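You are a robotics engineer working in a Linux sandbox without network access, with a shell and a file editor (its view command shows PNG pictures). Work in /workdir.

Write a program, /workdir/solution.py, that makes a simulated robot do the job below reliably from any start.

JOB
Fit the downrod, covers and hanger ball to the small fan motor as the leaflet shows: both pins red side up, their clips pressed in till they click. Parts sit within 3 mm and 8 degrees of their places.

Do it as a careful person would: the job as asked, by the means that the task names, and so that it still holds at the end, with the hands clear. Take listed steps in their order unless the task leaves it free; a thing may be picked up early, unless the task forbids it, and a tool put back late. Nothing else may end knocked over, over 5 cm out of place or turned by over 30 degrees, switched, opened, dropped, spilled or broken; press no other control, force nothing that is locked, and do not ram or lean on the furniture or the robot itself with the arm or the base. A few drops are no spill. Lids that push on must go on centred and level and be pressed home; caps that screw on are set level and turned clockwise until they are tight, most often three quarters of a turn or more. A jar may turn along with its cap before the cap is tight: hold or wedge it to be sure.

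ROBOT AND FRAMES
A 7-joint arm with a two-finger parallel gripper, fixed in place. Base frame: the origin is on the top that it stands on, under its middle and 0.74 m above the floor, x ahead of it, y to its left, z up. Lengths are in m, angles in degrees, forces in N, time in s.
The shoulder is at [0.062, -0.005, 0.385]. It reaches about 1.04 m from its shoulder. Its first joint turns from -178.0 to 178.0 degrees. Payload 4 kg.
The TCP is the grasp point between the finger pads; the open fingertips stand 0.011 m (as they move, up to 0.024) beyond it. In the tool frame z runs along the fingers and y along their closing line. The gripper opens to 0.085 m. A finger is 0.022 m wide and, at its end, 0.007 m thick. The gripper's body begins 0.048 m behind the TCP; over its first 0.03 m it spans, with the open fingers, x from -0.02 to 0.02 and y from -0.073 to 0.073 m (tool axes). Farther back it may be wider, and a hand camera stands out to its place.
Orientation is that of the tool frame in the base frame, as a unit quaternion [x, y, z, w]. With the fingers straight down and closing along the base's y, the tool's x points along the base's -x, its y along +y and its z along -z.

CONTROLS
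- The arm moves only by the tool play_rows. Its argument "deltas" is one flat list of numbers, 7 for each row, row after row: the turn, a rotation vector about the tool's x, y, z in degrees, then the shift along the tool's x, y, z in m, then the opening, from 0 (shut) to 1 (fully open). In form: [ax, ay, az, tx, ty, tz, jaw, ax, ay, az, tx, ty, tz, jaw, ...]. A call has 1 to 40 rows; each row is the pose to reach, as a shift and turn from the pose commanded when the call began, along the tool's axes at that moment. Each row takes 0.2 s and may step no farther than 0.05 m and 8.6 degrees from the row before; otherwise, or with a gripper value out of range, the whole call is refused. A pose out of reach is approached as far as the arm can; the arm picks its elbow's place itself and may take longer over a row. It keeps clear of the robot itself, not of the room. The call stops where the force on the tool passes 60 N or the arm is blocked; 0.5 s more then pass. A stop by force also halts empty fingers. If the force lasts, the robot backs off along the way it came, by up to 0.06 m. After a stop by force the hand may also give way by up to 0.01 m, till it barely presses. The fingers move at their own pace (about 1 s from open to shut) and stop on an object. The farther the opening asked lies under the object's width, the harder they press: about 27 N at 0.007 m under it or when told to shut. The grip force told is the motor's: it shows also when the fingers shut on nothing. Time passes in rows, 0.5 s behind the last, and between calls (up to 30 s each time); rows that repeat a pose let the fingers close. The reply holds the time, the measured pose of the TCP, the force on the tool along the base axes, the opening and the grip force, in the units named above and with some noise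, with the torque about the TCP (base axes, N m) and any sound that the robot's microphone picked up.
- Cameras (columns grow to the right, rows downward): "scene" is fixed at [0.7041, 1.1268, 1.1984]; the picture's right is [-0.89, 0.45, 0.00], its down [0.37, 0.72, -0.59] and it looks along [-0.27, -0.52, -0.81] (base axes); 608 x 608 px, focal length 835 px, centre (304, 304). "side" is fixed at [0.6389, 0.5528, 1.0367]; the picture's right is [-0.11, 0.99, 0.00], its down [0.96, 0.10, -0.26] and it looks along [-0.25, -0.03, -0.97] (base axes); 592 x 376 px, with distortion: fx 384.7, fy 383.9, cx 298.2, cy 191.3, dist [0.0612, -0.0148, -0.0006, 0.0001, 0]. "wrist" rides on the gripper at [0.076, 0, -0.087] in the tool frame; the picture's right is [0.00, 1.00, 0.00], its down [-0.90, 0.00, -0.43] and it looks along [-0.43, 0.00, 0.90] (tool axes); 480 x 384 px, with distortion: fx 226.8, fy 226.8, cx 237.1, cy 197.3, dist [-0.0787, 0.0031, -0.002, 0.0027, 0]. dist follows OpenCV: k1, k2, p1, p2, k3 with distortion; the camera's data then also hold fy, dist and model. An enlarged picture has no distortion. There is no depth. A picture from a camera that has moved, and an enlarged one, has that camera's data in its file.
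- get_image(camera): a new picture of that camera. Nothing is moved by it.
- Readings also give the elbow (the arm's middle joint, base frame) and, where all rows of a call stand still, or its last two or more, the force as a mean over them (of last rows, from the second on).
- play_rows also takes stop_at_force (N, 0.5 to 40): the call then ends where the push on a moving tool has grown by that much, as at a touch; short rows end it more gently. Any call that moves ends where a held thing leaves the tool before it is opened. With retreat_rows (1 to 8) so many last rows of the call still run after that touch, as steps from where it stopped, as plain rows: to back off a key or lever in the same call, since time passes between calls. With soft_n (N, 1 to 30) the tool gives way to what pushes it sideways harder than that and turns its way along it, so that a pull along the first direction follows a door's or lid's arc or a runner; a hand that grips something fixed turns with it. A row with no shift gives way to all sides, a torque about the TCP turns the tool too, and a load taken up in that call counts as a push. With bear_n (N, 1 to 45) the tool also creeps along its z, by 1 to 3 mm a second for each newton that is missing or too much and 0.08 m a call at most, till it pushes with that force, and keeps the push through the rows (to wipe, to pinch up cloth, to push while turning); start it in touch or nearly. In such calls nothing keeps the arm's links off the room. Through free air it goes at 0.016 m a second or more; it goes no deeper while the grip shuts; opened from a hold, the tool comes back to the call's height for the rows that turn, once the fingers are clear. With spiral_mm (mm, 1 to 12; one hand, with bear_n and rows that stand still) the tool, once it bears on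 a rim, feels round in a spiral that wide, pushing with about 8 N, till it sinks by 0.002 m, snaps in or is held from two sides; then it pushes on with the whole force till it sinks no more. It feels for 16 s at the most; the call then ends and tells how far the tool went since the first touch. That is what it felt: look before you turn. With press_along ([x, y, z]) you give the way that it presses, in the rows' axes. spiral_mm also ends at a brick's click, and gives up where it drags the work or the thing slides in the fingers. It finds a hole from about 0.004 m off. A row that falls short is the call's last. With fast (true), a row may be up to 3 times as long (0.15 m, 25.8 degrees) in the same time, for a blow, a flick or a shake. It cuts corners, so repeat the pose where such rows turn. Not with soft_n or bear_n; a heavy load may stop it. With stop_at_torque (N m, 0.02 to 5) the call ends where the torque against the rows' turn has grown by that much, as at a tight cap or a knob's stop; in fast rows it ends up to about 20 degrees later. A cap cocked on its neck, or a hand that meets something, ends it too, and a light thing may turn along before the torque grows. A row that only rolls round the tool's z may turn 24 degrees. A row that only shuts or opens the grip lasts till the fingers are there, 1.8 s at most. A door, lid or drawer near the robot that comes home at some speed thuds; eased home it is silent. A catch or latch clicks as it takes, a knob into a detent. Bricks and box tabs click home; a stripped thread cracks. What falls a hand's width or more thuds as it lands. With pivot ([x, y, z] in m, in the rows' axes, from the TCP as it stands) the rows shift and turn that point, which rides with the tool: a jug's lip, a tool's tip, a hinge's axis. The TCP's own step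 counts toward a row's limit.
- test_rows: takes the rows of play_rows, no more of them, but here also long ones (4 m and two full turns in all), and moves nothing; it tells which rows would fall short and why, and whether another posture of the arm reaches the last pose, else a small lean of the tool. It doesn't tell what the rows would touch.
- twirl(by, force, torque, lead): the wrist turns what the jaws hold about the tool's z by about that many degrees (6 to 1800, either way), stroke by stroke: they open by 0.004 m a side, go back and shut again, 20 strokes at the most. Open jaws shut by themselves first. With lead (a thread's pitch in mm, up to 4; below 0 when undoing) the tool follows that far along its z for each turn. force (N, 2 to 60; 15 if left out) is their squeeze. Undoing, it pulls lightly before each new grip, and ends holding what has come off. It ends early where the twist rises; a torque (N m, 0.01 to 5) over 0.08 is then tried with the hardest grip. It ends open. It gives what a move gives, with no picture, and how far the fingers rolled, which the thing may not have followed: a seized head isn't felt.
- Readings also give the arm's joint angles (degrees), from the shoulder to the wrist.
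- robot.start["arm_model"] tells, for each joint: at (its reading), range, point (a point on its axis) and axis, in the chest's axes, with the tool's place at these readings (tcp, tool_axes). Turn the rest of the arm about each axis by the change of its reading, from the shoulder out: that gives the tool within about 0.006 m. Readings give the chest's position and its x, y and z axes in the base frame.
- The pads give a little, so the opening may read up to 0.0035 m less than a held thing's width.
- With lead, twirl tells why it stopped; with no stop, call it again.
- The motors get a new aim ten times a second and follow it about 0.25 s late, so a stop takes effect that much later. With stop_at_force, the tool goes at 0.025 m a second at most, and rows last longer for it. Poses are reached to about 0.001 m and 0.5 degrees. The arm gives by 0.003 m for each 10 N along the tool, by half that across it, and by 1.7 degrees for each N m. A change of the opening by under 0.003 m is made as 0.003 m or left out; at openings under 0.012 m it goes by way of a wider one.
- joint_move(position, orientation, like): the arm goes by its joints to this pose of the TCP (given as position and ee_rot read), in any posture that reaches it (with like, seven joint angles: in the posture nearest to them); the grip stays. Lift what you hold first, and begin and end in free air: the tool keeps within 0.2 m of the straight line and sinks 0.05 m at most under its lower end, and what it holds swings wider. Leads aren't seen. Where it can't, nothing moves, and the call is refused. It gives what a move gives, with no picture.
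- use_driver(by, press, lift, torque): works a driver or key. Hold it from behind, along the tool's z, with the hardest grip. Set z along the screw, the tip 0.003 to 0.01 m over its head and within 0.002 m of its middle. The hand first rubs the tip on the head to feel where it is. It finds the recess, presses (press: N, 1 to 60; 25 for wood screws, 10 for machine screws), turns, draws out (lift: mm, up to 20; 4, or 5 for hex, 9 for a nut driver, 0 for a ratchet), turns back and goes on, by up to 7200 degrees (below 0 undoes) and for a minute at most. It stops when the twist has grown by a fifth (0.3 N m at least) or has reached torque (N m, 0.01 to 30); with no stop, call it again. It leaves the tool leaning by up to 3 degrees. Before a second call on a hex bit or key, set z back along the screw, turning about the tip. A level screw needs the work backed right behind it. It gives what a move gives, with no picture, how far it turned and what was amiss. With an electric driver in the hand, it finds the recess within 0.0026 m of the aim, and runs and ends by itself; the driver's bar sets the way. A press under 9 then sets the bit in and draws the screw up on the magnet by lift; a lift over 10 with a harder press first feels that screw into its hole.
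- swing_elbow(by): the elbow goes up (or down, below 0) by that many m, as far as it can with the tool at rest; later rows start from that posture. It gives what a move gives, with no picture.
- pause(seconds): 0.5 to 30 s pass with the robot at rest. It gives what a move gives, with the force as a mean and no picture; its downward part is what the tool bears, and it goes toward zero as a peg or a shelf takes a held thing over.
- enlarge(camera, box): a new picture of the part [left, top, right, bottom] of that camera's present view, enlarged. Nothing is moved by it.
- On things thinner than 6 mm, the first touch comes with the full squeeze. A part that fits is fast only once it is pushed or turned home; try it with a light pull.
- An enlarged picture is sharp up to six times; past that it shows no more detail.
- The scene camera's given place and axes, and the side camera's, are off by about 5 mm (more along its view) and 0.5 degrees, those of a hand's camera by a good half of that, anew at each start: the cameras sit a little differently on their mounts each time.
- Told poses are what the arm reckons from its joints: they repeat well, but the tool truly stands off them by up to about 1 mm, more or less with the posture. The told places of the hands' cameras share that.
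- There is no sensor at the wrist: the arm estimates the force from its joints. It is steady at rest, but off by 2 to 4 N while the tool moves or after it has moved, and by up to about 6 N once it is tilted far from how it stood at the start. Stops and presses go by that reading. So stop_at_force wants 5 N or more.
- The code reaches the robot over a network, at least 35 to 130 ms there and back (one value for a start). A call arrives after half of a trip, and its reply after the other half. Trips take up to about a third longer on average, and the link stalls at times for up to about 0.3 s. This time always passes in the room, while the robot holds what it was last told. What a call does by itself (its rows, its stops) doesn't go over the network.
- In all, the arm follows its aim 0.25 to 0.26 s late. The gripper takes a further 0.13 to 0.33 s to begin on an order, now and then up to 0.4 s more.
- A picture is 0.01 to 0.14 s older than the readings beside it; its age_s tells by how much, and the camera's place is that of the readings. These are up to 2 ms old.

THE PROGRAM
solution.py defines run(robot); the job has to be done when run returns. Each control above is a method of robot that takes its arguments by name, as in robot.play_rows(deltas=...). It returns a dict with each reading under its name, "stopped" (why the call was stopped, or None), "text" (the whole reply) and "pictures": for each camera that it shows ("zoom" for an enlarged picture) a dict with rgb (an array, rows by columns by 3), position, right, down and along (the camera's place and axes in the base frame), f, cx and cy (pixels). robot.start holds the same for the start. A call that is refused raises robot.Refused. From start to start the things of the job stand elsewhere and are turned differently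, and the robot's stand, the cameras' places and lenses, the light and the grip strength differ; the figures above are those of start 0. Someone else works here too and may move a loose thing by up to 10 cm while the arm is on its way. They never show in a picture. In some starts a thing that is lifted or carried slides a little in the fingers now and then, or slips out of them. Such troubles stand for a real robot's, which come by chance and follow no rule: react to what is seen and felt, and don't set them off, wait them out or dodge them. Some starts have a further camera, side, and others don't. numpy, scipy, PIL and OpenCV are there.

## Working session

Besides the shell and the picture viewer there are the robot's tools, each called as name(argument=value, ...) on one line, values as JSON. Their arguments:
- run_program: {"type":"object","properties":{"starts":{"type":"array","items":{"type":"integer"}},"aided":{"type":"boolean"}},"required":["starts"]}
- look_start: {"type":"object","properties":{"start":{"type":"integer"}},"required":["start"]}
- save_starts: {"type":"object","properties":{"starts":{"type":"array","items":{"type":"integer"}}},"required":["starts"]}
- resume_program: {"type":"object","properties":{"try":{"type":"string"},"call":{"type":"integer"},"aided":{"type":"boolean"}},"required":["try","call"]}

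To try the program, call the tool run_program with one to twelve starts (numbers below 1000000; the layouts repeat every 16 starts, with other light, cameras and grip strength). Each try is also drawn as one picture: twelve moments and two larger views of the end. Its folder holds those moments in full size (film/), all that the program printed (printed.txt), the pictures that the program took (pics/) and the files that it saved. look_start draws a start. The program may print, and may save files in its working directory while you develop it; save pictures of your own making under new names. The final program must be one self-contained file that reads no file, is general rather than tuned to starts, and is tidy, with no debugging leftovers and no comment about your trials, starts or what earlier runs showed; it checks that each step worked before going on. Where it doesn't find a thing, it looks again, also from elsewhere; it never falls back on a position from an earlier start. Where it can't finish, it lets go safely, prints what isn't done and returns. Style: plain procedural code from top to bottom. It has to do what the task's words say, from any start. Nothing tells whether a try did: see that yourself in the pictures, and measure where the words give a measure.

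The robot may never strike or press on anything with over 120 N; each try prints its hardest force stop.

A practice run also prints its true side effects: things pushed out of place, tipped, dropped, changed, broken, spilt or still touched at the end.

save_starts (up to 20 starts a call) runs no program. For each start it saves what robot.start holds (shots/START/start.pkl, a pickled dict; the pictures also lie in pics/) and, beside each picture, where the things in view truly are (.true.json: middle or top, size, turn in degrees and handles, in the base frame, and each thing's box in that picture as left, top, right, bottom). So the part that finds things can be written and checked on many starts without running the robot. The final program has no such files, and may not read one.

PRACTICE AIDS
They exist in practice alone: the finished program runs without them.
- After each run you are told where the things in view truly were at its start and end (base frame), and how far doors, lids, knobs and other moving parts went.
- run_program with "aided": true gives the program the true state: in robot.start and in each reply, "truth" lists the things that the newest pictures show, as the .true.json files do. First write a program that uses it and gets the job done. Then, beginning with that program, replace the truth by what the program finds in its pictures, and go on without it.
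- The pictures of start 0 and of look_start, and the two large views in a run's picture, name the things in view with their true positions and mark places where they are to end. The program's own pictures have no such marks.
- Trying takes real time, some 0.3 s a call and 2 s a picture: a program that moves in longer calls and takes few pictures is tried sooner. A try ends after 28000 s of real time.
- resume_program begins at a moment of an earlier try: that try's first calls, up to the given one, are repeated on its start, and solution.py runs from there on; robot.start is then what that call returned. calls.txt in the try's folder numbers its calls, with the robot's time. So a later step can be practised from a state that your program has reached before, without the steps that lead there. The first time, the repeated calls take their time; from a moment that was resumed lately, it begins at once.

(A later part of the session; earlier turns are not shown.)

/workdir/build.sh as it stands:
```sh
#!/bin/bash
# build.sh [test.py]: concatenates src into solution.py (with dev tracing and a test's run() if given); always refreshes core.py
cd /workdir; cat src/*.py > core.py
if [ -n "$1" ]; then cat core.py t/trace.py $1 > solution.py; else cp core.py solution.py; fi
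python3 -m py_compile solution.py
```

```bash
cd /workdir && sed -n 480,960p src/h_fit.py
```

```text
def exchange(name):
    """Names the other end of the rod its top, or gives the name of the first pin or clip to the second."""
    if name == "rod":
        things[name]["T"] = things[name]["T"] @ shift(0, 0, ROD_LENGTH) @ turn(Y, 180)
    else:
        twin = name.replace("lower", "upper")
        things[name], things[twin] = things[twin], things[name]


def choose_plan(name):
    """A grip, then either the goal to push the part to or the place to lay it down for a better grip.

    As a last resort there is neither: the part is just to be taken out of its corner."""
    if is_entered(name):
        rolled = kind(name) == "pin" and abs(roll_of(name)) > 5
        return plan_taking(name, goals_for(name, max(misfit(name)[0], 0)), False, rolling_grips() if rolled else ())
    choice = not things[name]["held"] and name in ("rod", "lower pin", "lower clip")
    resorts = dict(pin=[(0, True), (14, False), (14, True)], clip=[(6, False), (0, True)]).get(kind(name), [(0, True)])
    for last, relay in [(0, False), *resorts]:
        for _ in range(1 + choice):
            if plan := plan_taking(name, goals_for(name, HALTS[kind(name)][0], last), relay):
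                return plan
            if choice:
                exchange(name)
    if not things[name]["held"]:
        ways = (dict(way, ducks=ducks) for ducks in (False, True) for way in grips(kind(name)))
        for _, way in cheapest(ways, lambda way: cost_of_taking(name, way, things[name]["T"]), 12):
            return way, None, None
    return None


def follow_plan(name, way, goal, place):
    """Takes the part as planned, and lays it down again if that is the plan. Returns whether it is held ready to be fitted."""
    entered = is_entered(name)
    if goal:
        way = aimed(name, way, goal)
    if held():
        things[name].update(way=way, anchor=things[name]["T"])
    elif not pick(name, way):
        return False
    elif not entered:
        lift(name)
    if has_slid(name):
        return False
    if place is not None:
        lay_down(name, place)
    elif goal is None:
        put_aside(name)
    return goal is not None


def fetch(name):
    """Gets the part into a grip in which it can be fitted. Where there is none, it looks at the part anew, once."""
    looked_anew = False
    for _ in range(12):
        lost = [n for n, thing in things.items() if thing.get("lost")]
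        if lost and not held():
            search(lost, [middle_of(n) for n in lost])
        plan = choose_plan(name)
        if plan is None and held():
            free_hand()
        elif plan is None and (looked_anew or is_entered(name)):
            break
        elif plan is None:
            things[name]["lost"] = looked_anew = True
        elif follow_plan(name, *plan):
            return
    raise Impasse(f"there is no way to take the {name}")


# ---------------------------------------------------------------- fitting parts

def push(name, short, force=None, pace=1.5):
    """Pushes the held part on till it is so far short of its seat. Returns whether it met that force first.

    With no force to stop at, it goes in one quick stroke."""
    way = things["motor"]["T"][:3, :3] @ way_out(name)
    how = dict(pace=pace, stop_at_force=force) if force else {}
    return glide(shift(way * (short - misfit(name)[0])) @ rig["aim"], **how)


def is_shown(name, tools, joints):
    """Whether the scene camera sees the held part with the tool at the first of these poses, and it can go through them all."""
    points = hand_points(rig["width"])
    if joints is None or not in_reach(tools[0], 3) or any(clearance(carry(T, points)) < 3 for T in steps_through(tools, 8)):
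        return False
    view = dict(make_view(rig["cameras"]["scene"], "scene"), tool=tools[0], links=links(joints, 14))
    return share_in_sight(view, name) > 0.45


def shows_clip(name, stations):
    tools = [seat_of(name) @ shift(station) @ inverse(things[name]["T"]) for station in stations]
    return can_stand(tools[0], 4) and is_shown(name, tools, postures(tools[0], rig["joints"])[0])


def amended_aim(name, station, aim):
    """The aim that brings the held part to this station by the last look, merged with that by the looks before.

    The arm stops a little off each time, and the wrist camera alone misjudges a pin's height."""
    seen = seat_of(name) @ shift(station) @ inverse(pose_of(name)) @ rig["aim"]
    if aim is None:
        return seen
    unsure = kind(name) == "pin" and not things[name].get("from_both")
    return part_way(aim, seen, 0.25 if unsure else 0.5 if apart(aim, seen)[0] < 1.5 else 1.0)


def show_pin(name, station):
    """Where the hand hides the held pin from the scene camera, turns it aside for a look. Returns the aim that this gives."""
    start, head, back, aim = rig["aim"], pose_of(name)[:3, 3], shift(6 * seat_of(name)[:3, 0]), None
    for yaw in (0, 25, -25, 40, -40, 55, -55):
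        aside = back @ turned_about(start, head, turn(Z, yaw))
        joints = settle_near(aside, rig["joints"])
        if is_shown(name, [aside, start], joints) and not (yaw and beyond_range(joints, 4).any()):
            if yaw:
                glide(aside, pace=3)
                look_at_load(name, wider=30)
                aim = amended_aim(name, station, None)
                glide(start, pace=3)
            break
    return aim


def stations_of(name):
    """Where the part is halted on its way in, from its seat.

    A clip is first held where both cameras see it, the ball where it doesn't hide the rod from the wrist camera."""
    halts, tool = [short * way_out(name) for short in HALTS[kind(name)]], inverse(things[name]["T"])
    if name == "ball":
        beside = halts[0] - 45 * unit(tool[:3, 0] * [1, 1, 0])
        return [beside, *halts] if can_stand(seat_of(name) @ shift(beside) @ tool, 10) else halts
    if kind(name) != "clip":
        return halts
    beside = np.array([-30.0, 0, 44])
    farther = (0, 0, 40), (-40, 0, 0), (-30, -40, 40), (-40, 0, 60), (-80, -40, 40)
    ways = [[beside]] + [[beside + step, beside] for step in farther]
    return next((way for way in ways if shows_clip(name, way)), ways[0]) + halts


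def bring_in(name):
    """Carries the held part to its way in and along that till it is about to enter. Returns False if it slides on the way."""
    stations = stations_of(name)
    travel_low(seat_of(name) @ shift(stations[0]) @ inverse(things[name]["T"]), OVER_LOOSE_PARTS, 20)
    follow_motor()
    aim = show_pin(name, stations[-1]) if kind(name) == "pin" else None
    for here, onward in zip(stations, stations[1:]):
        look_at_load(name, wider=2 * np.linalg.norm(np.cross(here, way_out(name))))
        if has_slid(name) and not is_entered(name):
            return False
        aim = amended_aim(name, stations[-1], aim)
        if glide(shift(seat_of(name)[:3, :3] @ (onward - stations[-1])) @ aim, pace=3, stop_at_force=8):
            break
    return True


def roll_by(pin, degrees):
    """Turns the hand about the axis of the pin's hole."""
    head, axis, angles = pose_of(pin)[:3, 3], seat_of(pin)[:3, 0], np.linspace(0, degrees, 2 + int(abs(degrees) / 10))[1:]
    glide(*[turned_about(rig["aim"], head, turn(axis, angle)) for angle in angles], pace=1, stop_at_force=8)


def roll_upright(name):
    """Rolls the held pin in its hole till it stands as this grip is to leave it."""
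    for _ in range(4):
        look_at_load(name)
        roll = roll_of(name) - things[name]["way"]["roll"]
        if abs(roll) < 1.5:
            return
        roll_by(name, -np.clip(0.95 * roll, -90, 90))


def step_aside(name, line, step):
    """Moves the hand across the part's way in, to this step beside the point where it stood before."""
    axes = seat_of(name)[:3, :3]
    aside = ((line - rig["aim"][:3, 3]) @ axes + step) * (1 - way_out(name))
    glide(shift(axes @ aside) @ rig["aim"], pace=1)


def slide_home(name):
    """Lowers the part to its seat; where it catches on an edge, eases it back and tries a little to the side."""
    caught, tries, steps = np.inf, 0, sidesteps(name, 0.9)
    for _ in range(30):
        stopped = push(name, -0.6, min(7 + tries / 2, 10))
        look_at_load(name)
        left = misfit(name)[0]
        if left < 7:
            return
        push(name, left + (3 if stopped else 5), 15)
        if left < caught - 2:
            look_at_load(name)
            steer(name, seat_of(name, misfit(name)[0]), pace=1, stop_at_force=12)
            line, tries = rig["aim"][:3, 3], 0
        if tries == len(steps):
            break
        step_aside(name, line, steps[tries])
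        caught, tries = left, tries + 1
    raise Trouble(f"the {name} does not slide home")


def push_through(name):
    """Pushes a pin through the cross holes; where it catches, draws it back till the rod stands free and tries to the side.

    Quick strokes carry the upper pin's tip over the holes' edges, on which it is apt to lodge and tip the rod."""
    end, line, stood, steps = things[name]["way"]["short"], rig["aim"][:3, 3], things["motor"]["T"], sidesteps(name, 0.5)
    while steps and apart(stood, things["motor"]["T"])[0] < 25:
        left, seat = misfit(name)[0], seat_of(name)
        target = max(end - 1.2, 27 if left > 31 else 8 if left > 12 else -2)
        stopped = push(name, target, None if name == "upper pin" and target > 0 else 7)
        follow_motor()
        look_at_load(name)
        left = misfit(name)[0]
        if target < end and left < end + 5.5:
            return
        if stopped or left > target + 4:
            push(name, left + min(apart(seat, seat_of(name))[0], 9) + 6, 15, pace=3)
            step_aside(name, line, steps.pop(0) * (2 if left > 39 else 1))
            follow_motor()
    raise Trouble(f"the {name} does not slide home")


def find_hole(name):
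    """Sinks the clip's straight leg into the pin's hole."""
    for aside in sidesteps(name, 0.6)[:6]:
        push(name, min(misfit(name)[0], 5), 6, pace=0.8)
        look_at_load(name)
        short, beside, _ = misfit(name)
        if short < 8 and beside < 2.2:
            return
        if short < 11.5 or abs(roll_of(SEATS[name][0])) > 10:
            break
        push(name, HALTS["clip"][-2], 15)
        look_at_load(name)
        steer(name, seat_of(name, HALTS["clip"][-1]) @ shift(aside), pace=3, stop_at_force=8)
    raise Trouble(f"the {name} does not find the pin's hole")


def press_down(name, line, down, length):
    """Presses a clip in small steps, the tool going through a point and so far beyond it. Returns whether it was heard to snap.

    Under load the arm yields to the side, and under mere fingertips the rod tips away; each step makes up for that."""
    bias, rig["heard"], line = rig["force"], "", line - seat_of(name)[:3, 3]
    for _ in range(50):
        off = seat_of(name)[:3, 3] + line - tool_now()[:3, 3]
        if "snap" in rig["heard"] or np.linalg.norm(rig["force"] - bias) > 33 or -off @ down > length:
            break
        aside = off - down * (off @ down)
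        step = 1.2 if held() or np.linalg.norm(aside) < 1.5 else 0.0
        glide(shift(0.85 * aside + step * down) @ rig["aim"], pace=0.7)
        if not held() and "snap" not in rig["heard"]:
            follow_motor()
    if "snap" in rig["heard"]:
        things[name].update(clicked=True, righted=0)
    return "clicked" in things[name]


def to_hole(name):
    """The level step that would bring a clip's tip to where it belongs, and draw the pin fully home."""
    seat = seat_of(name) @ shift(-max(0.3, misfit(SEATS[name][0])[0]), 0, 0)
    return -seat[:3, :2] @ (inverse(seat) @ pose_of(name))[:2, 3]


def best_reach(name, ways):
    """The best of these ways for the empty hand to come to a clip in its pin; a tight one only if there is no other."""
    goal = goals_for(name, 30)[0]
    for slack in (0, 1, 2, 3):
        for _, way in cheapest(ways, lambda way: way["cost"] + cost_of_fitting(name, dict(way, slack=slack), goal, {}), 8):
            return way
    raise Trouble(f"there is no way to reach the {name}")


def reach_for_clip(name, way, point, last):
    """Brings the empty fingers down to so high over a clip in its pin, lined up on this point of it.

    Returns where the tool would touch it."""
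    def on_clip():
        return shift(carry(pose_of(name), point) - carry(seat_of(name), point)) @ seat_of(name) @ way["T"]

    ready_jaws(way["opening"])
    travel(shift(0, 0, 35) @ on_clip())
    for height, pace in (14, 2), (last, 0.8):
        follow_motor()
        glide(shift(0, 0, height) @ on_clip() @ inverse(tool_now()) @ rig["aim"], pace=pace, stop_at_force=8)
    return on_clip()[:3, 3]


def press_from_above(name):
    """Presses a clip that stands in its pin home with the fingertips, straight towards the pin's axis, or it would topple.

    A narrow gap between them keeps the loop from swivelling, but at the top of the rod it would drag that aside."""
    _, aside, up = carry(off_seat(name), CLIP_TOP) - CLIP_PIVOT
    slant, gap = -heading((up, aside)), 4.5 if name == "lower clip" else 0.0
    way, down = best_reach(name, fingertip_presses(slant, gap)), -(seat_of(name) @ turn(X, slant))[:3, 2]
    snapped = press_down(name, reach_for_clip(name, way, CLIP_PIVOT, 3), down, 7)
    glide(shift(-12 * down) @ rig["reading"], pace=3)
    withdraw(40)
    if not snapped:
        things[name]["upset"] = True
        raise Trouble(f"the {name} did not click")


def square_up(name):
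    """Shuts the fingers on the loop of a clip that stands askew in its pin, and turns it into line."""
    thing, yaw = things[name], yaw_of(name)
    thing.update(squared=thing.get("squared", 0) + 1, upset=False)
    square = best_reach(name, loop_pinches())
    way = best_reach(name, [dict(square, T=turn(Z, a) @ square["T"], cost=20 * abs(a - yaw), yaw=a)
                            for a in np.linspace(yaw, 0, 6)])
    reach_for_clip(name, way, 24 * Z, 0)
    set_jaws(0)
    glide(turned_about(rig["aim"], carry(thing["T"], 24 * Z), turn(Z, -way["yaw"])), pace=1, dwell=3, stop_at_force=8)
    thing.update(T=inverse(tool_now()) @ seat_of(name, misfit(name)[0]), held=True, gripped=rig["width"])
    let_go(name)


def right_pin(name):
    """Takes a clip's pin by its head and sets it right. A clip that stands in it goes along."""
    thing, pin, goes_along = things[name], SEATS[name][0], stands_in_pin(name)
    free_hand()
    before = things[pin]["T"]
    thing["righted"] = thing.get("righted", 0) + goes_along
    fetch(pin)
    fit_held(pin)
    if goes_along:
        thing["T"] = things[pin]["T"] @ inverse(before) @ thing["T"]


def click_home(name):
    """Presses the held clip into its pin and, if that has rolled the pin, rolls it back."""
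    pin, centring, down = SEATS[name][0], to_hole(name), -seat_of(name)[:3, 2]
    unloaded, line = shift(centring) @ rig["aim"], tool_now()[:3, 3] + centring
    press_down(name, line, down, misfit(name)[0] + 4.5)
    glide(shift(down * ((tool_now()[:3, 3] - line) @ down + 0.3)) @ unloaded, pace=1.5)
    off = line - tool_now()[:3, 3]
    glide(shift(off - down * (off @ down)) @ rig["aim"], pace=0.7)
    for _ in range(3):
        if not sees_in_place(pin) or abs(roll_of(pin)) < 3.5:
            break
        roll_by(pin, -np.clip(0.9 * roll_of(pin), -5, 5))


def set_clip(name):
    """Puts the held clip into its pin. It is left standing there if the grip can't press it home, or it slides up the pads."""
    thing = things[name]
    find_hole(name)
    if thing["way"]["short"] == 0:
        click_home(name)
    thing["T"] = inverse(tool_now()) @ seat_of(name, 0 if "clicked" in thing else 1.2)


def fit_held(name):
    """Fits the part that is held, lets go and looks at it. Does nothing more if it slides on its way there."""
    if not is_entered(name):
        if not bring_in(name):
            return
    elif kind(name) == "pin":
        roll_upright(name)
    else:
        look_at_load(name)
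        steer(name, seat_of(name, misfit(name)[0] + 0.5), pace=3, stop_at_force=8)
    if kind(name) == "clip":
        set_clip(name)
    elif kind(name) == "pin":
        push_through(name)
    else:
        slide_home(name)
    let_go(name)
    if kind(name) != "clip":
        look_at_fitted(name)


def back_off(name):
    """Gets the hand away from the work. A part that would stay where it is on its way in is left there."""
    if not held():
        return withdraw()
    short, beside, _ = misfit(name)
    if is_entered(name) and dict(clip="clicked" in things[name], pin=short < 22).get(kind(name), True):
        let_go(name)
    elif beside < 12 and short < HALTS[kind(name)][0]:
        push(name, HALTS[kind(name)][0], 15)


def free_hand():
    """Lets go of what is held, if anything: where it is, or else on the board."""
    if held():
        back_off(held())
    if held():
        put_aside(held())


def recover(name):
    """After trouble, backs off and looks at what may have been upset. A clip is kept in the fingers."""
    back_off(held() or name)
    if held() and kind(held()) != "clip":
        put_aside(held())
    if kind(name) != "clip":
        if not held() and is_entered(name):
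            look_at_fitted(name)
        if name in PIERCED and (things[name].get("lost") or not is_entered(name)):
            look_from(seat_of(name)[:3, 3], outward(seat_of(name)[:3, 3]), -5, 220)
            follow_motor()
            sees_in_place(PIERCED[name])
    elif not held() and np.linalg.norm(off_seat(name)[:3, 3]) < 25:
        inspect_clip(name)
    elif lies_in_hole(SEATS[name][0]):
        inspect_pin(SEATS[name][0])


def work_on(name):
    """Does what the part, or for a clip its pin, needs next. Returns False if it needs nothing more."""
    if kind(name) == "clip" and needs_pin_set(name):
        right_pin(name)
    elif stands_askew(name):
        square_up(name)
    elif is_barred(name):
        free_hand()
        fetch(PIERCED[name])
        fit_held(PIERCED[name])
    elif is_done(name):
        return False
    elif stands_in_pin(name):
        press_from_above(name)
    else:
        fetch(name)
        fit_held(name)
    if stands_in_pin(name):
        inspect_clip(name)
    return True


def fit_part(name):
    """Works on the part till it is seen to be fitted; tries anew when something goes wrong."""
    troubled = False
    for _ in range(18):
        try:
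            if troubled:
                recover(name)
            troubled = False
            if not work_on(name):
                return
        except Impasse:
            if held() or not is_done(name):
                raise
            return
        except Trouble as trouble:
            print(f"Trying again: {trouble}.")
            troubled = True
    if held() or not is_done(name):
        raise Impasse(f"the {name} could not be fitted")


def survey():
    """Finds the kit, measures the cameras on it and finds the parts."""
    find_kit()
    calibrate()
    over(230, -50)
    calibrate_scene_camera()
    for name in ("lower clip", "upper clip"):
        things[name] = estimate(holder_poses(name)[0], PLAY["clip"], SHAPES["clip"])
    search(["cover", "canopy", "rod", "ball", "ring", "lower pin", "upper pin"])


def run(robot):
    set_up(robot)
    left = list(SEATS)
    try:
        survey()
        while left:
            fit_part(left[0])
            if not is_seated(name := left.pop(0)):
                print(f"The {name} is in, but does not seem to stand square.")
    except (Trouble, robot.Refused) as trouble:
        print(f"Stopped: {trouble}. Not fitted: {', '.join(left)}.")
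    with suppress(Trouble, robot.Refused):
        free_hand()
        glide(raised(rig["aim"], 60), stop_at_force=15)
```

```bash
cd /workdir && cp -r src src_037 && ./build.sh t/full.py && cat t/full.py && wc -l solution.py && df -h /workdir | tail -1 && du -sh runs
```

```text
_run = run
def run(robot):
    try: _run(Traced(robot))
    except Exception:
        log(traceback.format_exc()); print(traceback.format_exc()[-400:])
    log('END real', int(time.time() - _t0))
2733 solution.py
/dev/vda        252G   33G   49G  41% /
32G	runs
```

run_program(starts=[264,265,266,267,268,269,270,271,272,273,274,275], aided=true)

```text
start 264: the program ran to its end; ended at 943 s after 626 calls; force stops 0; side effects: none; picture: runs/037_start264/film.png
truly, at the start (base frame, m): short downrod middle [0.588, 0.352, 0.085], turned 70.0 degrees; cross pin middle [0.858, 0.34, 0.013], turned -85.0 degrees; coupling cover middle [0.714, 0.211, 0.053], turned 40.0 degrees; trim ring middle [0.344, -0.121, 0.014], turned 112.0 degrees; white canopy middle [0.329, 0.07, 0.035], turned -12.0 degrees; hanger ball middle [0.666, 0.416, 0.035], turned 15.0 degrees; cross pin middle [0.814, 0.232, 0.016], turned -45.0 degrees; spring clip middle [0.445, -0.041, 0.034], turned 45.0 degrees; spring clip middle [0.487, 0.001, 0.034], turned 45.0 degrees
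truly, at the end (base frame, m): short downrod middle [0.511, 0.182, 0.167], turned 45.0 degrees; cross pin middle [0.511, 0.183, 0.227], turned 45.0 degrees; coupling cover middle [0.511, 0.183, 0.126], turned 27.0 degrees; trim ring middle [0.512, 0.183, 0.149], turned 81.0 degrees; white canopy middle [0.511, 0.184, 0.181], turned 110.0 degrees; hanger ball middle [0.511, 0.182, 0.22], turned 45.0 degrees; cross pin middle [0.511, 0.182, 0.107], turned 45.0 degrees; spring clip middle [0.494, 0.17, 0.237], turned 45.0 degrees; small fan motor middle [0.511, 0.182, 0.066], turned 45.0 degrees; green kit board middle [0.532, 0.161, 0.017], turned 45.0 degrees; downrod leaflet middle [0.306, 0.363, 0.133], turned 39.0 degrees

start 265: the program ran to its end; ended at 889 s after 563 calls; force stops 0; side effects: none; picture: runs/037_start265/film.png
truly, at the start (base frame, m): short downrod middle [0.588, 0.352, 0.085], turned 70.0 degrees; cross pin middle [0.622, 0.039, 0.014], turned -137.0 degrees; coupling cover middle [0.825, 0.349, 0.053], turned 66.0 degrees; trim ring middle [0.499, -0.078, 0.014], turned 12.0 degrees; white canopy middle [0.339, 0.073, 0.035], turned -35.0 degrees; hanger ball middle [0.666, 0.416, 0.035], turned 15.0 degrees; cross pin middle [0.556, -0.021, 0.012], turned -31.0 degrees; spring clip middle [0.445, -0.041, 0.034], turned 45.0 degrees; small fan motor middle [0.51, 0.183, 0.066], turned 45.0 degrees; green kit board middle [0.532, 0.161, 0.017], turned 45.0 degrees; downrod leaflet middle [0.32, 0.391, 0.133], turned 34.0 degrees
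truly, at the end (base frame, m): short downrod middle [0.511, 0.182, 0.167], turned 45.0 degrees; cross pin middle [0.511, 0.183, 0.107], turned 45.0 degrees; coupling cover middle [0.51, 0.182, 0.126], turned 51.0 degrees; trim ring middle [0.51, 0.182, 0.149], turned 72.0 degrees; white canopy middle [0.51, 0.182, 0.181], turned 86.0 degrees; hanger ball middle [0.51, 0.182, 0.22], turned 45.0 degrees; cross pin middle [0.51, 0.182, 0.227], turned 45.0 degrees; spring clip middle [0.494, 0.17, 0.237], turned 44.0 degrees; small fan motor middle [0.51, 0.182, 0.066], turned 45.0 degrees; green kit board middle [0.532, 0.161, 0.017], turned 45.0 degrees; downrod leaflet middle [0.32, 0.391, 0.133], turned 34.0 degrees

start 266: the program ran to its end; ended at 848 s after 577 calls; force stops 0; side effects: none; picture: runs/037_start266/film.png
truly, at the start (base frame, m): short downrod middle [0.624, 0.387, 0.085], turned 70.0 degrees; cross pin middle [0.771, 0.169, 0.011], turned -86.0 degrees; coupling cover middle [0.867, 0.318, 0.053], turned -4.0 degrees; trim ring middle [0.561, -0.02, 0.014], turned 142.0 degrees; white canopy middle [0.355, 0.076, 0.035], turned 45.0 degrees; hanger ball middle [0.701, 0.451, 0.035], turned 15.0 degrees; cross pin middle [0.599, 0.072, 0.014], turned -160.0 degrees; spring clip middle [0.48, -0.006, 0.034], turned 45.0 degrees; spring clip middle [0.523, 0.037, 0.034], turned 45.0 degrees; downrod leaflet middle [0.349, 0.371, 0.133], turned 44.0 degrees; small fan motor middle [0.546, 0.218, 0.066], turned 45.0 degrees; green kit board middle [0.567, 0.197, 0.017], turned 45.0 degrees
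truly, at the end (base frame, m): short downrod middle [0.546, 0.218, 0.167], turned 44.0 degrees; cross pin middle [0.545, 0.218, 0.227], turned 44.0 degrees; coupling cover middle [0.546, 0.218, 0.126], turned 11.0 degrees; trim ring middle [0.546, 0.219, 0.149], turned 171.0 degrees; white canopy middle [0.546, 0.218, 0.181], turned 147.0 degrees; hanger ball middle [0.545, 0.217, 0.22], turned 44.0 degrees; cross pin middle [0.546, 0.218, 0.107], turned 45.0 degrees; spring clip middle [0.529, 0.206, 0.237], turned 42.0 degrees; small fan motor middle [0.546, 0.218, 0.066], turned 45.0 degrees; green kit board middle [0.567, 0.197, 0.017], turned 45.0 degrees; downrod leaflet middle [0.349, 0.371, 0.133], turned 44.0 degrees

start 267: the program ran to its end; ended at 973 s after 639 calls; force stops 0; side effects: none; picture: runs/037_start267/film.png
truly, at the start (base frame, m): short downrod middle [0.217, 0.615, 0.085], turned 115.0 degrees; cross pin middle [0.45, 0.42, 0.014], turned 179.0 degrees; coupling cover middle [0.383, 0.773, 0.053], turned -88.0 degrees; trim ring middle [0.468, 0.322, 0.014], turned -14.0 degrees; white canopy middle [0.275, 0.238, 0.035], turned -142.0 degrees; hanger ball middle [0.227, 0.715, 0.035], turned 60.0 degrees; cross pin middle [0.467, 0.536, 0.013], turned -23.0 degrees; spring clip middle [0.394, 0.236, 0.034], turned 90.0 degrees; spring clip middle [0.394, 0.296, 0.034], turned 90.0 degrees; small fan motor middle [0.282, 0.44, 0.066], turned 90.0 degrees; green kit board middle [0.312, 0.44, 0.017], turned 90.0 degrees; downrod leaflet middle [-0.002, 0.464, 0.133], turned 83.0 degrees
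truly, at the end (base frame, m): short downrod middle [0.282, 0.44, 0.167], turned 90.0 degrees; cross pin middle [0.282, 0.439, 0.227], turned 91.0 degrees; coupling cover middle [0.282, 0.439, 0.126], turned -89.0 degrees; trim ring middle [0.282, 0.44, 0.149], turned 14.0 degrees; white canopy middle [0.282, 0.439, 0.181], turned -21.0 degrees; hanger ball middle [0.282, 0.439, 0.22], turned 91.0 degrees; cross pin middle [0.282, 0.44, 0.107], turned 90.0 degrees; spring clip middle [0.279, 0.419, 0.237], turned 91.0 degrees; small fan motor middle [0.282, 0.44, 0.066], turned 90.0 degrees; green kit board middle [0.312, 0.44, 0.017], turned 90.0 degrees; downrod leaflet middle [-0.002, 0.464, 0.133], turned 83.0 degrees

start 268: the program ran to its end; ended at 974 s after 622 calls; force stops 0; side effects: none; picture: runs/037_start268/film.png
truly, at the start (base frame, m): short downrod middle [0.402, 0.143, 0.085], turned -110.0 degrees; cross pin middle [0.404, 0.088, 0.014], turned -35.0 degrees; coupling cover middle [0.269, 0.34, 0.053], turned 136.0 degrees; trim ring middle [0.33, 0.441, 0.012], turned 18.0 degrees; white canopy middle [0.658, 0.407, 0.035], turned 48.0 degrees; hanger ball middle [0.324, 0.079, 0.035], turned -165.0 degrees; cross pin middle [0.423, 0.448, 0.014], turned -139.0 degrees; spring clip middle [0.545, 0.536, 0.034], turned -135.0 degrees; spring clip middle [0.503, 0.494, 0.034], turned -135.0 degrees; small fan motor middle [0.479, 0.312, 0.066], turned -135.0 degrees; green kit board middle [0.458, 0.334, 0.017], turned -135.0 degrees; downrod leaflet middle [0.653, 0.105, 0.133], turned -130.0 degrees
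truly, at the end (base frame, m): short downrod middle [0.479, 0.312, 0.167], turned -136.0 degrees; cross pin middle [0.48, 0.312, 0.107], turned -135.0 degrees; coupling cover middle [0.479, 0.312, 0.126], turned 44.0 degrees; trim ring middle [0.479, 0.313, 0.149], turned -29.0 degrees; white canopy middle [0.479, 0.312, 0.181], turned 45.0 degrees; hanger ball middle [0.48, 0.313, 0.22], turned -137.0 degrees; cross pin middle [0.48, 0.312, 0.227], turned -136.0 degrees; spring clip middle [0.497, 0.324, 0.237], turned -137.0 degrees; small fan motor middle [0.48, 0.312, 0.066], turned -135.0 degrees; green kit board middle [0.458, 0.334, 0.017], turned -135.0 degrees; downrod leaflet middle [0.653, 0.105, 0.133], turned -130.0 degrees

start 269: the program ran to its end; ended at 818 s after 565 calls; force stops 0; side effects: none; picture: runs/037_start269/film.png
truly, at the start (base frame, m): short downrod middle [0.588, 0.352, 0.085], turned 70.0 degrees; cross pin middle [0.648, 0.09, 0.014], turned -49.0 degrees; coupling cover middle [0.813, 0.324, 0.053], turned 55.0 degrees; trim ring middle [0.566, 0.014, 0.014], turned 125.0 degrees; white canopy middle [0.344, 0.073, 0.035], turned -137.0 degrees; hanger ball middle [0.666, 0.416, 0.035], turned 15.0 degrees; cross pin middle [0.641, 0.319, 0.014], turned 101.0 degrees; spring clip middle [0.445, -0.041, 0.034], turned 45.0 degrees; spring clip middle [0.487, 0.001, 0.034], turned 45.0 degrees; small fan motor middle [0.51, 0.183, 0.066], turned 45.0 degrees; green kit board middle [0.532, 0.161, 0.017], turned 45.0 degrees
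truly, at the end (base frame, m): short downrod middle [0.51, 0.182, 0.167], turned 45.0 degrees; cross pin middle [0.511, 0.183, 0.107], turned 45.0 degrees; coupling cover middle [0.511, 0.183, 0.126], turned 40.0 degrees; trim ring middle [0.511, 0.183, 0.149], turned 155.0 degrees; white canopy middle [0.512, 0.183, 0.181], turned -17.0 degrees; hanger ball middle [0.51, 0.182, 0.22], turned 45.0 degrees; cross pin middle [0.51, 0.182, 0.227], turned 45.0 degrees; spring clip middle [0.494, 0.17, 0.237], turned 46.0 degrees; small fan motor middle [0.51, 0.182, 0.066], turned 45.0 degrees; green kit board middle [0.532, 0.161, 0.017], turned 45.0 degrees; downrod leaflet middle [0.334, 0.41, 0.133], turned 47.0 degrees
The lower clip is in, but does not seem to stand square.

start 270: the program ran to its end; ended at 782 s after 535 calls; force stops 0; side effects: none; picture: runs/037_start270/film.png
truly, at the start (base frame, m): short downrod middle [0.615, -0.217, 0.085], turned 25.0 degrees; cross pin middle [0.704, -0.476, 0.01], turned 137.0 degrees; coupling cover middle [0.737, -0.385, 0.053], turned -76.0 degrees; trim ring middle [0.234, -0.46, 0.014], turned -5.0 degrees; white canopy middle [0.234, -0.239, 0.035], turned 98.0 degrees; hanger ball middle [0.715, -0.227, 0.035], turned -30.0 degrees; cross pin middle [0.517, -0.415, 0.014], turned -2.0 degrees; spring clip middle [0.236, -0.394, 0.034], turned 0.0 degrees; spring clip middle [0.296, -0.394, 0.034], turned 0.0 degrees; small fan motor middle [0.44, -0.282, 0.066], turned 0.0 degrees; downrod leaflet middle [0.469, -0.011, 0.133], turned -3.0 degrees; green kit board middle [0.44, -0.312, 0.017], turned 0.0 degrees
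truly, at the end (base frame, m): short downrod middle [0.44, -0.282, 0.167], turned -1.0 degrees; cross pin middle [0.44, -0.282, 0.107], turned 0.0 degrees; coupling cover middle [0.44, -0.281, 0.126], turned -60.0 degrees; trim ring middle [0.441, -0.281, 0.149], turned 56.0 degrees; white canopy middle [0.44, -0.281, 0.181], turned -173.0 degrees; hanger ball middle [0.439, -0.282, 0.22], turned -1.0 degrees; cross pin middle [0.439, -0.282, 0.227], turned 0.0 degrees; spring clip middle [0.419, -0.279, 0.237], turned 0.0 degrees; small fan motor middle [0.44, -0.282, 0.066], turned 0.0 degrees; green kit board middle [0.44, -0.312, 0.017], turned 0.0 degrees; downrod leaflet middle [0.469, -0.011, 0.133], turned -3.0 degrees
The lower clip is in, but does not seem to stand square.

start 271: the program ran to its end; ended at 1006 s after 632 calls; force stops 0; side effects: none; picture: runs/037_start271/film.png
truly, at the start (base frame, m): short downrod middle [0.217, 0.615, 0.085], turned 115.0 degrees; cross pin middle [0.479, 0.691, 0.01], turned 155.0 degrees; coupling cover middle [0.455, 0.435, 0.053], turned 102.0 degrees; trim ring middle [0.237, 0.222, 0.014], turned 110.0 degrees; white canopy middle [0.278, 0.088, 0.035], turned 89.0 degrees; hanger ball middle [0.227, 0.715, 0.035], turned 60.0 degrees; cross pin middle [0.39, 0.697, 0.014], turned 2.0 degrees; spring clip middle [0.394, 0.236, 0.034], turned 90.0 degrees; spring clip middle [0.394, 0.296, 0.034], turned 90.0 degrees; downrod leaflet middle [0.02, 0.475, 0.133], turned 93.0 degrees; small fan motor middle [0.282, 0.44, 0.066], turned 90.0 degrees
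truly, at the end (base frame, m): short downrod middle [0.282, 0.44, 0.167], turned 90.0 degrees; cross pin middle [0.282, 0.44, 0.227], turned 90.0 degrees; coupling cover middle [0.282, 0.44, 0.126], turned 117.0 degrees; trim ring middle [0.281, 0.441, 0.149], turned -116.0 degrees; white canopy middle [0.281, 0.44, 0.181], turned 13.0 degrees; hanger ball middle [0.282, 0.44, 0.22], turned 89.0 degrees; cross pin middle [0.282, 0.44, 0.107], turned 90.0 degrees; spring clip middle [0.279, 0.42, 0.237], turned 91.0 degrees; small fan motor middle [0.282, 0.44, 0.066], turned 90.0 degrees; green kit board middle [0.312, 0.44, 0.017], turned 90.0 degrees; downrod leaflet middle [0.02, 0.475, 0.133], turned 93.0 degrees

start 272: the program ran to its end; ended at 872 s after 583 calls; force stops 0; side effects: none; picture: runs/037_start272/film.png
truly, at the start (base frame, m): short downrod middle [0.217, 0.665, 0.085], turned 115.0 degrees; cross pin middle [0.151, 0.723, 0.012], turned -53.0 degrees; coupling cover middle [0.302, 0.675, 0.053], turned 2.0 degrees; trim ring middle [0.382, 0.227, 0.014], turned -148.0 degrees; white canopy middle [0.219, 0.284, 0.035], turned -157.0 degrees; hanger ball middle [0.227, 0.765, 0.035], turned 60.0 degrees; cross pin middle [0.487, 0.557, 0.01], turned 171.0 degrees; spring clip middle [0.394, 0.284, 0.034], turned 90.0 degrees; spring clip middle [0.394, 0.344, 0.034], turned 90.0 degrees; small fan motor middle [0.282, 0.49, 0.066], turned 90.0 degrees
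truly, at the end (base frame, m): short downrod middle [0.282, 0.49, 0.167], turned 91.0 degrees; cross pin middle [0.282, 0.49, 0.107], turned 90.0 degrees; coupling cover middle [0.282, 0.49, 0.126], turned 2.0 degrees; trim ring middle [0.282, 0.491, 0.149], turned 167.0 degrees; white canopy middle [0.282, 0.49, 0.181], turned -50.0 degrees; hanger ball middle [0.282, 0.489, 0.22], turned 91.0 degrees; cross pin middle [0.282, 0.489, 0.227], turned 91.0 degrees; spring clip middle [0.28, 0.469, 0.237], turned 92.0 degrees; small fan motor middle [0.282, 0.49, 0.066], turned 90.0 degrees; green kit board middle [0.312, 0.49, 0.017], turned 90.0 degrees; downrod leaflet middle [0.002, 0.454, 0.133], turned 88.0 degrees

start 273: the program ran to its end; ended at 953 s after 634 calls; force stops 0; side effects: none; picture: runs/037_start273/film.png
truly, at the start (base frame, m): short downrod middle [0.615, -0.167, 0.085], turned 25.0 degrees; cross pin middle [0.452, -0.389, 0.014], turned 156.0 degrees; coupling cover middle [0.787, -0.363, 0.053], turned -99.0 degrees; trim ring middle [0.28, -0.405, 0.014], turned 96.0 degrees; white canopy middle [0.205, -0.197, 0.035], turned 0.0 degrees; hanger ball middle [0.715, -0.177, 0.035], turned -30.0 degrees; cross pin middle [0.732, -0.257, 0.014], turned 51.0 degrees; spring clip middle [0.295, -0.344, 0.034], turned 0.0 degrees; small fan motor middle [0.44, -0.232, 0.066], turned 0.0 degrees; green kit board middle [0.44, -0.262, 0.017], turned 0.0 degrees; downrod leaflet middle [0.454, 0.046, 0.133], turned 5.0 degrees
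truly, at the end (base frame, m): short downrod middle [0.44, -0.232, 0.167], turned -1.0 degrees; cross pin middle [0.44, -0.232, 0.227], turned -1.0 degrees; coupling cover middle [0.44, -0.231, 0.126], turned -165.0 degrees; trim ring middle [0.441, -0.23, 0.149], turned -113.0 degrees; white canopy middle [0.441, -0.231, 0.181], turned 135.0 degrees; hanger ball middle [0.44, -0.232, 0.22], turned -1.0 degrees; cross pin middle [0.44, -0.232, 0.107], turned 0.0 degrees; spring clip middle [0.42, -0.228, 0.237], turned 0.0 degrees; small fan motor middle [0.44, -0.232, 0.066], turned 0.0 degrees; green kit board middle [0.44, -0.262, 0.017], turned 0.0 degrees; downrod leaflet middle [0.454, 0.046, 0.133], turned 5.0 degrees
Trying again: the upper pin slipped out of the fingers.

start 274: the program ran to its end; ended at 796 s after 561 calls; force stops 0; side effects: none; picture: runs/037_start274/film.png
truly, at the start (base frame, m): short downrod middle [0.385, -0.183, 0.085], turned -155.0 degrees; cross pin middle [0.222, -0.157, 0.014], turned -80.0 degrees; coupling cover middle [0.367, 0.004, 0.053], turned -107.0 degrees; trim ring middle [0.884, 0.056, 0.014], turned 13.0 degrees; white canopy middle [0.782, -0.199, 0.035], turned -85.0 degrees; hanger ball middle [0.285, -0.173, 0.035], turned 150.0 degrees; cross pin middle [0.629, 0.037, 0.014], turned -99.0 degrees; small fan motor middle [0.56, -0.118, 0.066], turned 180.0 degrees; green kit board middle [0.56, -0.088, 0.017], turned 180.0 degrees; downrod leaflet middle [0.59, -0.391, 0.133], turned 178.0 degrees
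truly, at the end (base frame, m): short downrod middle [0.56, -0.118, 0.167], turned 180.0 degrees; cross pin middle [0.56, -0.118, 0.107], turned 180.0 degrees; coupling cover middle [0.561, -0.117, 0.126], turned 162.0 degrees; trim ring middle [0.561, -0.117, 0.149], turned -3.0 degrees; white canopy middle [0.561, -0.118, 0.181], turned -88.0 degrees; hanger ball middle [0.561, -0.118, 0.22], turned 180.0 degrees; cross pin middle [0.561, -0.118, 0.227], turned 180.0 degrees; spring clip middle [0.581, -0.121, 0.237], turned 179.0 degrees; small fan motor middle [0.56, -0.118, 0.066], turned -180.0 degrees; green kit board middle [0.56, -0.088, 0.017], turned -180.0 degrees; downrod leaflet middle [0.59, -0.391, 0.133], turned 178.0 degrees

start 275: the program ran to its end; ended at 955 s after 610 calls; force stops 0; side effects: none; picture: runs/037_start275/film.png
truly, at the start (base frame, m): short downrod middle [0.553, 0.317, 0.085], turned 70.0 degrees; cross pin middle [0.66, 0.051, 0.005], turned 47.0 degrees; coupling cover middle [0.785, 0.234, 0.053], turned -162.0 degrees; trim ring middle [0.538, -0.064, 0.013], turned 180.0 degrees; white canopy middle [0.306, -0.032, 0.035], turned -25.0 degrees; hanger ball middle [0.631, 0.381, 0.035], turned 15.0 degrees; cross pin middle [0.68, 0.349, 0.014], turned 36.0 degrees; spring clip middle [0.41, -0.076, 0.034], turned 45.0 degrees; spring clip middle [0.452, -0.034, 0.034], turned 45.0 degrees; small fan motor middle [0.475, 0.147, 0.066], turned 45.0 degrees; green kit board middle [0.496, 0.126, 0.017], turned 45.0 degrees; downrod leaflet middle [0.264, 0.308, 0.133], turned 42.0 degrees
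truly, at the end (base frame, m): short downrod middle [0.475, 0.147, 0.167], turned 45.0 degrees; cross pin middle [0.475, 0.147, 0.227], turned 45.0 degrees; coupling cover middle [0.476, 0.148, 0.126], turned -103.0 degrees; trim ring middle [0.475, 0.148, 0.149], turned 164.0 degrees; white canopy middle [0.477, 0.147, 0.181], turned 111.0 degrees; hanger ball middle [0.475, 0.147, 0.22], turned 45.0 degrees; cross pin middle [0.475, 0.147, 0.107], turned 45.0 degrees; spring clip middle [0.459, 0.135, 0.237], turned 46.0 degrees; small fan motor middle [0.475, 0.147, 0.066], turned 45.0 degrees; green kit board middle [0.496, 0.126, 0.017], turned 45.0 degrees; downrod leaflet middle [0.264, 0.308, 0.133], turned 42.0 degrees
Trying again: the canopy is not seen where it was.
```

```bash
cd /workdir && python3 -m t.endst 037 2>&1 | tail -40; python3 -m t.lowroll2 037 2>&1 | tail -20; python3 -m t.slips 037 2>&1 | tail -20
```

```text
037_start264 | pinL(0,0,107) y+0 t2 | clipL(-21,4,117) y-5 t0 | ball(0,0,220) y+0 t0 | pinU(1,1,227) y+0 t0 | clipU(-21,4,237) y+0 t0
037_start265 | pinL(1,0,107) y+0 t0 | clipL(-21,2,117) y+0 t0 | ball(0,0,220) y+0 t0 | pinU(0,0,227) y+0 t0 | clipU(-20,3,237) y-1 t0
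037_start266 | pinL(0,0,107) y+0 t0 | clipL(-21,4,118) y-3 t0 | ball(-1,0,220) y-1 t0 | pinU(-1,1,227) y-1 t0 | clipU(-21,4,237) y-3 t0
037_start267 | pinL(0,0,107) y+0 t0 | clipL(-20,3,117) y-2 t0 | ball(-1,0,220) y+1 t0 | pinU(-1,0,227) y+1 t0 | clipU(-21,3,237) y+1 t0
037_start268 | pinL(0,-0,107) y+0 t0 | clipL(-20,3,117) y-1 t0 | ball(-1,-1,220) y-2 t0 | pinU(0,-0,227) y-1 t1 | clipU(-21,4,237) y-2 t1
037_start269 | pinL(1,0,107) y+0 t0 | clipL(-19,4,117) y-6 t0 | ball(0,0,220) y+0 t0 | pinU(0,0,227) y+0 t0 | clipU(-20,3,237) y+1 t0
037_start270 | pinL(0,0,107) y+0 t0 | clipL(-20,4,117) y-1 t1 | ball(-1,0,220) y-1 t0 | pinU(-1,0,227) y+0 t0 | clipU(-21,3,237) y+0 t0
037_start271 | pinL(0,0,107) y+0 t0 | clipL(-20,3,117) y-3 t0 | ball(0,0,220) y-1 t0 | pinU(0,0,227) y+0 t0 | clipU(-20,3,237) y+1 t0
037_start272 | pinL(0,0,107) y+0 t1 | clipL(-20,3,118) y+0 t1 | ball(-1,0,220) y+1 t0 | pinU(-1,0,227) y+1 t0 | clipU(-21,2,237) y+2 t0
037_start273 | pinL(0,0,107) y+0 t20 | clipL(-21,3,117) y+0 t0 | ball(0,0,220) y-1 t0 | pinU(0,0,227) y-1 t0 | clipU(-20,4,237) y+0 t0
037_start274 | pinL(0,0,107) y+0 t0 | clipL(-20,3,117) y+3 t0 | ball(-1,0,220) y+0 t0 | pinU(-1,0,227) y+0 t0 | clipU(-21,3,237) y-1 t0
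037_start275 | pinL(0,-0,107) y+0 t0 | clipL(-20,3,117) y-1 t0 | ball(0,-0,220) y+0 t0 | pinU(0,-0,227) y+0 t0 | clipU(-20,3,237) y+1 t0
037 264 cover off [0.7 0.7] []1 [push_through upper pin]3
037 265 cover off [-0.7  0.7] []0
037 266 cover off [0. 0.] []0
037 267 cover off [-1. -0.] []0
037 268 cover off [ 0.7 -0.7] []1
037 269 cover off [0. 0.] []0
037 270 cover off [-1. -0.] []1
037 271 cover off [0. 0.] []0
037 272 cover off [0. 0.] []1
037 273 cover off [-0.  1.] []0 [slide_home ring]3 [slide_home ball]7 [slide_home ball]9 [slide_home ball]16 [push_through upper pin]18 [inspect_clip upper cli]20
037 274 cover off [-1. -1.] []0
037 275 cover off [ 1.4 -0. ] []0
032 232 upper pin lay_down play_ dt 19.6..21.0 [  70 -160  250] [  71 -160  136] -> None TROUBLE not found: upp
033 237 cover lift play_ dt 1.8..4.3 [ 308 -112  112] [ 308 -111  143] -> [ 325. -113.    8.] DONE cover [-0.2  0.2 
033 238 lower pin bring_in play_ dt 5.1..8.8 [ 111 -135   83] [  99 -126  220] -> [ 115. -140.   15.] DONE lower pin [0.1 1.
033 238 ring bring_in play_ dt 9.6..14.4 [-139 -116   78] [-134 -120  183] -> None TROUBLE not found: rin
033 239 lower pin bring_in play_ dt 4.8..8.3 [ 130 -103   81] [ 124 -100  195] -> [196. -78.  18.] DONE lower pin [0.6 0.
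033 239 lower pin bring_in joint dt 10.5..12.3 [-322 -146  340] [-269 -160  344] -> [-269.  -75.   18.] DONE lower pin [0.6 0.
033 241 lower pin lay_down play_ dt 10.6..14.6 [ 110 -110   82] [  68 -150   83] -> [  74. -147.   14.] DONE lower pin [-0.3  
033 242 canopy lift play_ dt 1.8..3.9 [-179  124   85] [-179  124  116] -> [-225.   80.    9.] DONE canopy [0.6 0.4 0
033 244 lower pin lift play_ dt 3.7..7.5 [  74 -158   83] [118 -95  82] -> [ 119. -116.   16.] DONE lower pin [1.  0.
033 247 canopy bring_in play_ dt 4.8..12.0 [-312  -89  115] [-312  -89  216] -> [-335.  -52.    8.] DONE canopy [0.5 0.6 0
035 248 lower pin lay_down play_ dt 9.4..12.7 [ 290 -138   80] [ 291 -138  153] -> [284. -84.  13.] DONE lower pin [0.8 0.
035 248 upper pin lay_down joint dt 12.8..16.2 [ 343 -111  250] [ 241 -156  209] -> [ 230. -135.   12.] DONE upper pin [1.3 0.
035 250 lower pin bring_in play_ dt 16.7..19.5 [ 165 -119  340] [138 -60 328] -> [318. -88.  19.] DONE lower pin [0.2 0.
036 254 lower pin bring_in play_ dt 10.9..16.4 [180 -68  83] [180 -69 341] -> [213. -88.  16.] DONE lower pin [-0.7  
036 256 ball bring_in joint dt 10.0..12.3 [223  66 369] [153  13 386] -> None TROUBLE not found: bal
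036 258 lower pin lay_down joint dt 34.9..43.7 [ 87   3 339] [  45 -150  337] -> [  36. -152.   16.] DONE lower pin [0.7 0.
036 258 ball bring_in play_ dt 4.9..7.7 [275  57 108] [275  58 201] -> [273.  58.   9.] DONE ball [0.3 1.1 0.1
036 259 cover bring_in play_ dt 8.0..12.5 [289 -97 142] [289 -97 298] -> [ 299. -108.    9.]   REFUSED joint_move i
036 260 cover bring_in play_ dt 9.5..14.0 [ 245 -100  142] [244 -99 324] -> [ 306. -115.    8.] DONE cover [1.  0.8 0.
037 273 upper pin lift play_ dt 3.8..7.2 [ -11 -148   84] [  57 -122   83] -> [  62. -131.   15.] DONE upper pin [0.  0.
```

```bash
cd /workdir && python3 -m t.knock $(ls runs | grep ^037_) 2>&1 | tail -30; python3 -m t.carry 037 2>&1 | tail -30; grep -h "TROUBLE\|REFUSED" runs/037_*/log.txt | cut -c1-160 | head -30
```

```text
rod         n 12 top 302 length 212 time 5 joint moves 0.0 (none in 12) end z 302 turn [25 25 25 25 25 25]
lower pin   n 12 top 246 length 433 time 19 joint moves 0.5 (none in 6) end z 126 turn [ 24  40  90 101 140 156]
lower clip  n 12 top 202 length 200 time 8 joint moves 0.1 (none in 11) end z 189 turn [0 0 0 1 1 1]
cover       n 12 top 355 length 353 time 11 joint moves 0.0 (none in 12) end z 355 turn [ 0 14 15 16 60 90]
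ring        n 12 top 291 length 315 time 12 joint moves 0.0 (none in 12) end z 286 turn [  9  29  30  45  60 135]
canopy      n 12 top 326 length 277 time 10 joint moves 0.0 (none in 12) end z 326 turn [  0  75 105 119 120 135]
ball        n 12 top 320 length 375 time 10 joint moves 0.0 (none in 12) end z 320 turn [29 29 29 29 31 31]
upper pin   n 12 top 248 length 235 time 12 joint moves 0.0 (none in 12) end z 248 turn [  2  55  71  80  88 130]
upper clip  n 13 top 317 length 261 time 6 joint moves 0.0 (none in 13) end z 317 turn [0 0 0 1 1 2 2]
  REFUSED joint_move it found no way there; nothing moved [-56.  10.  -3. 128. 102. -25. -73.]
  REFUSED joint_move it found no way there; nothing moved [ 70.  54.  -1.  35.   6. 105.  20.]
TROUBLE the upper pin slipped out of the fingers
TROUBLE the canopy is not seen where it was
```

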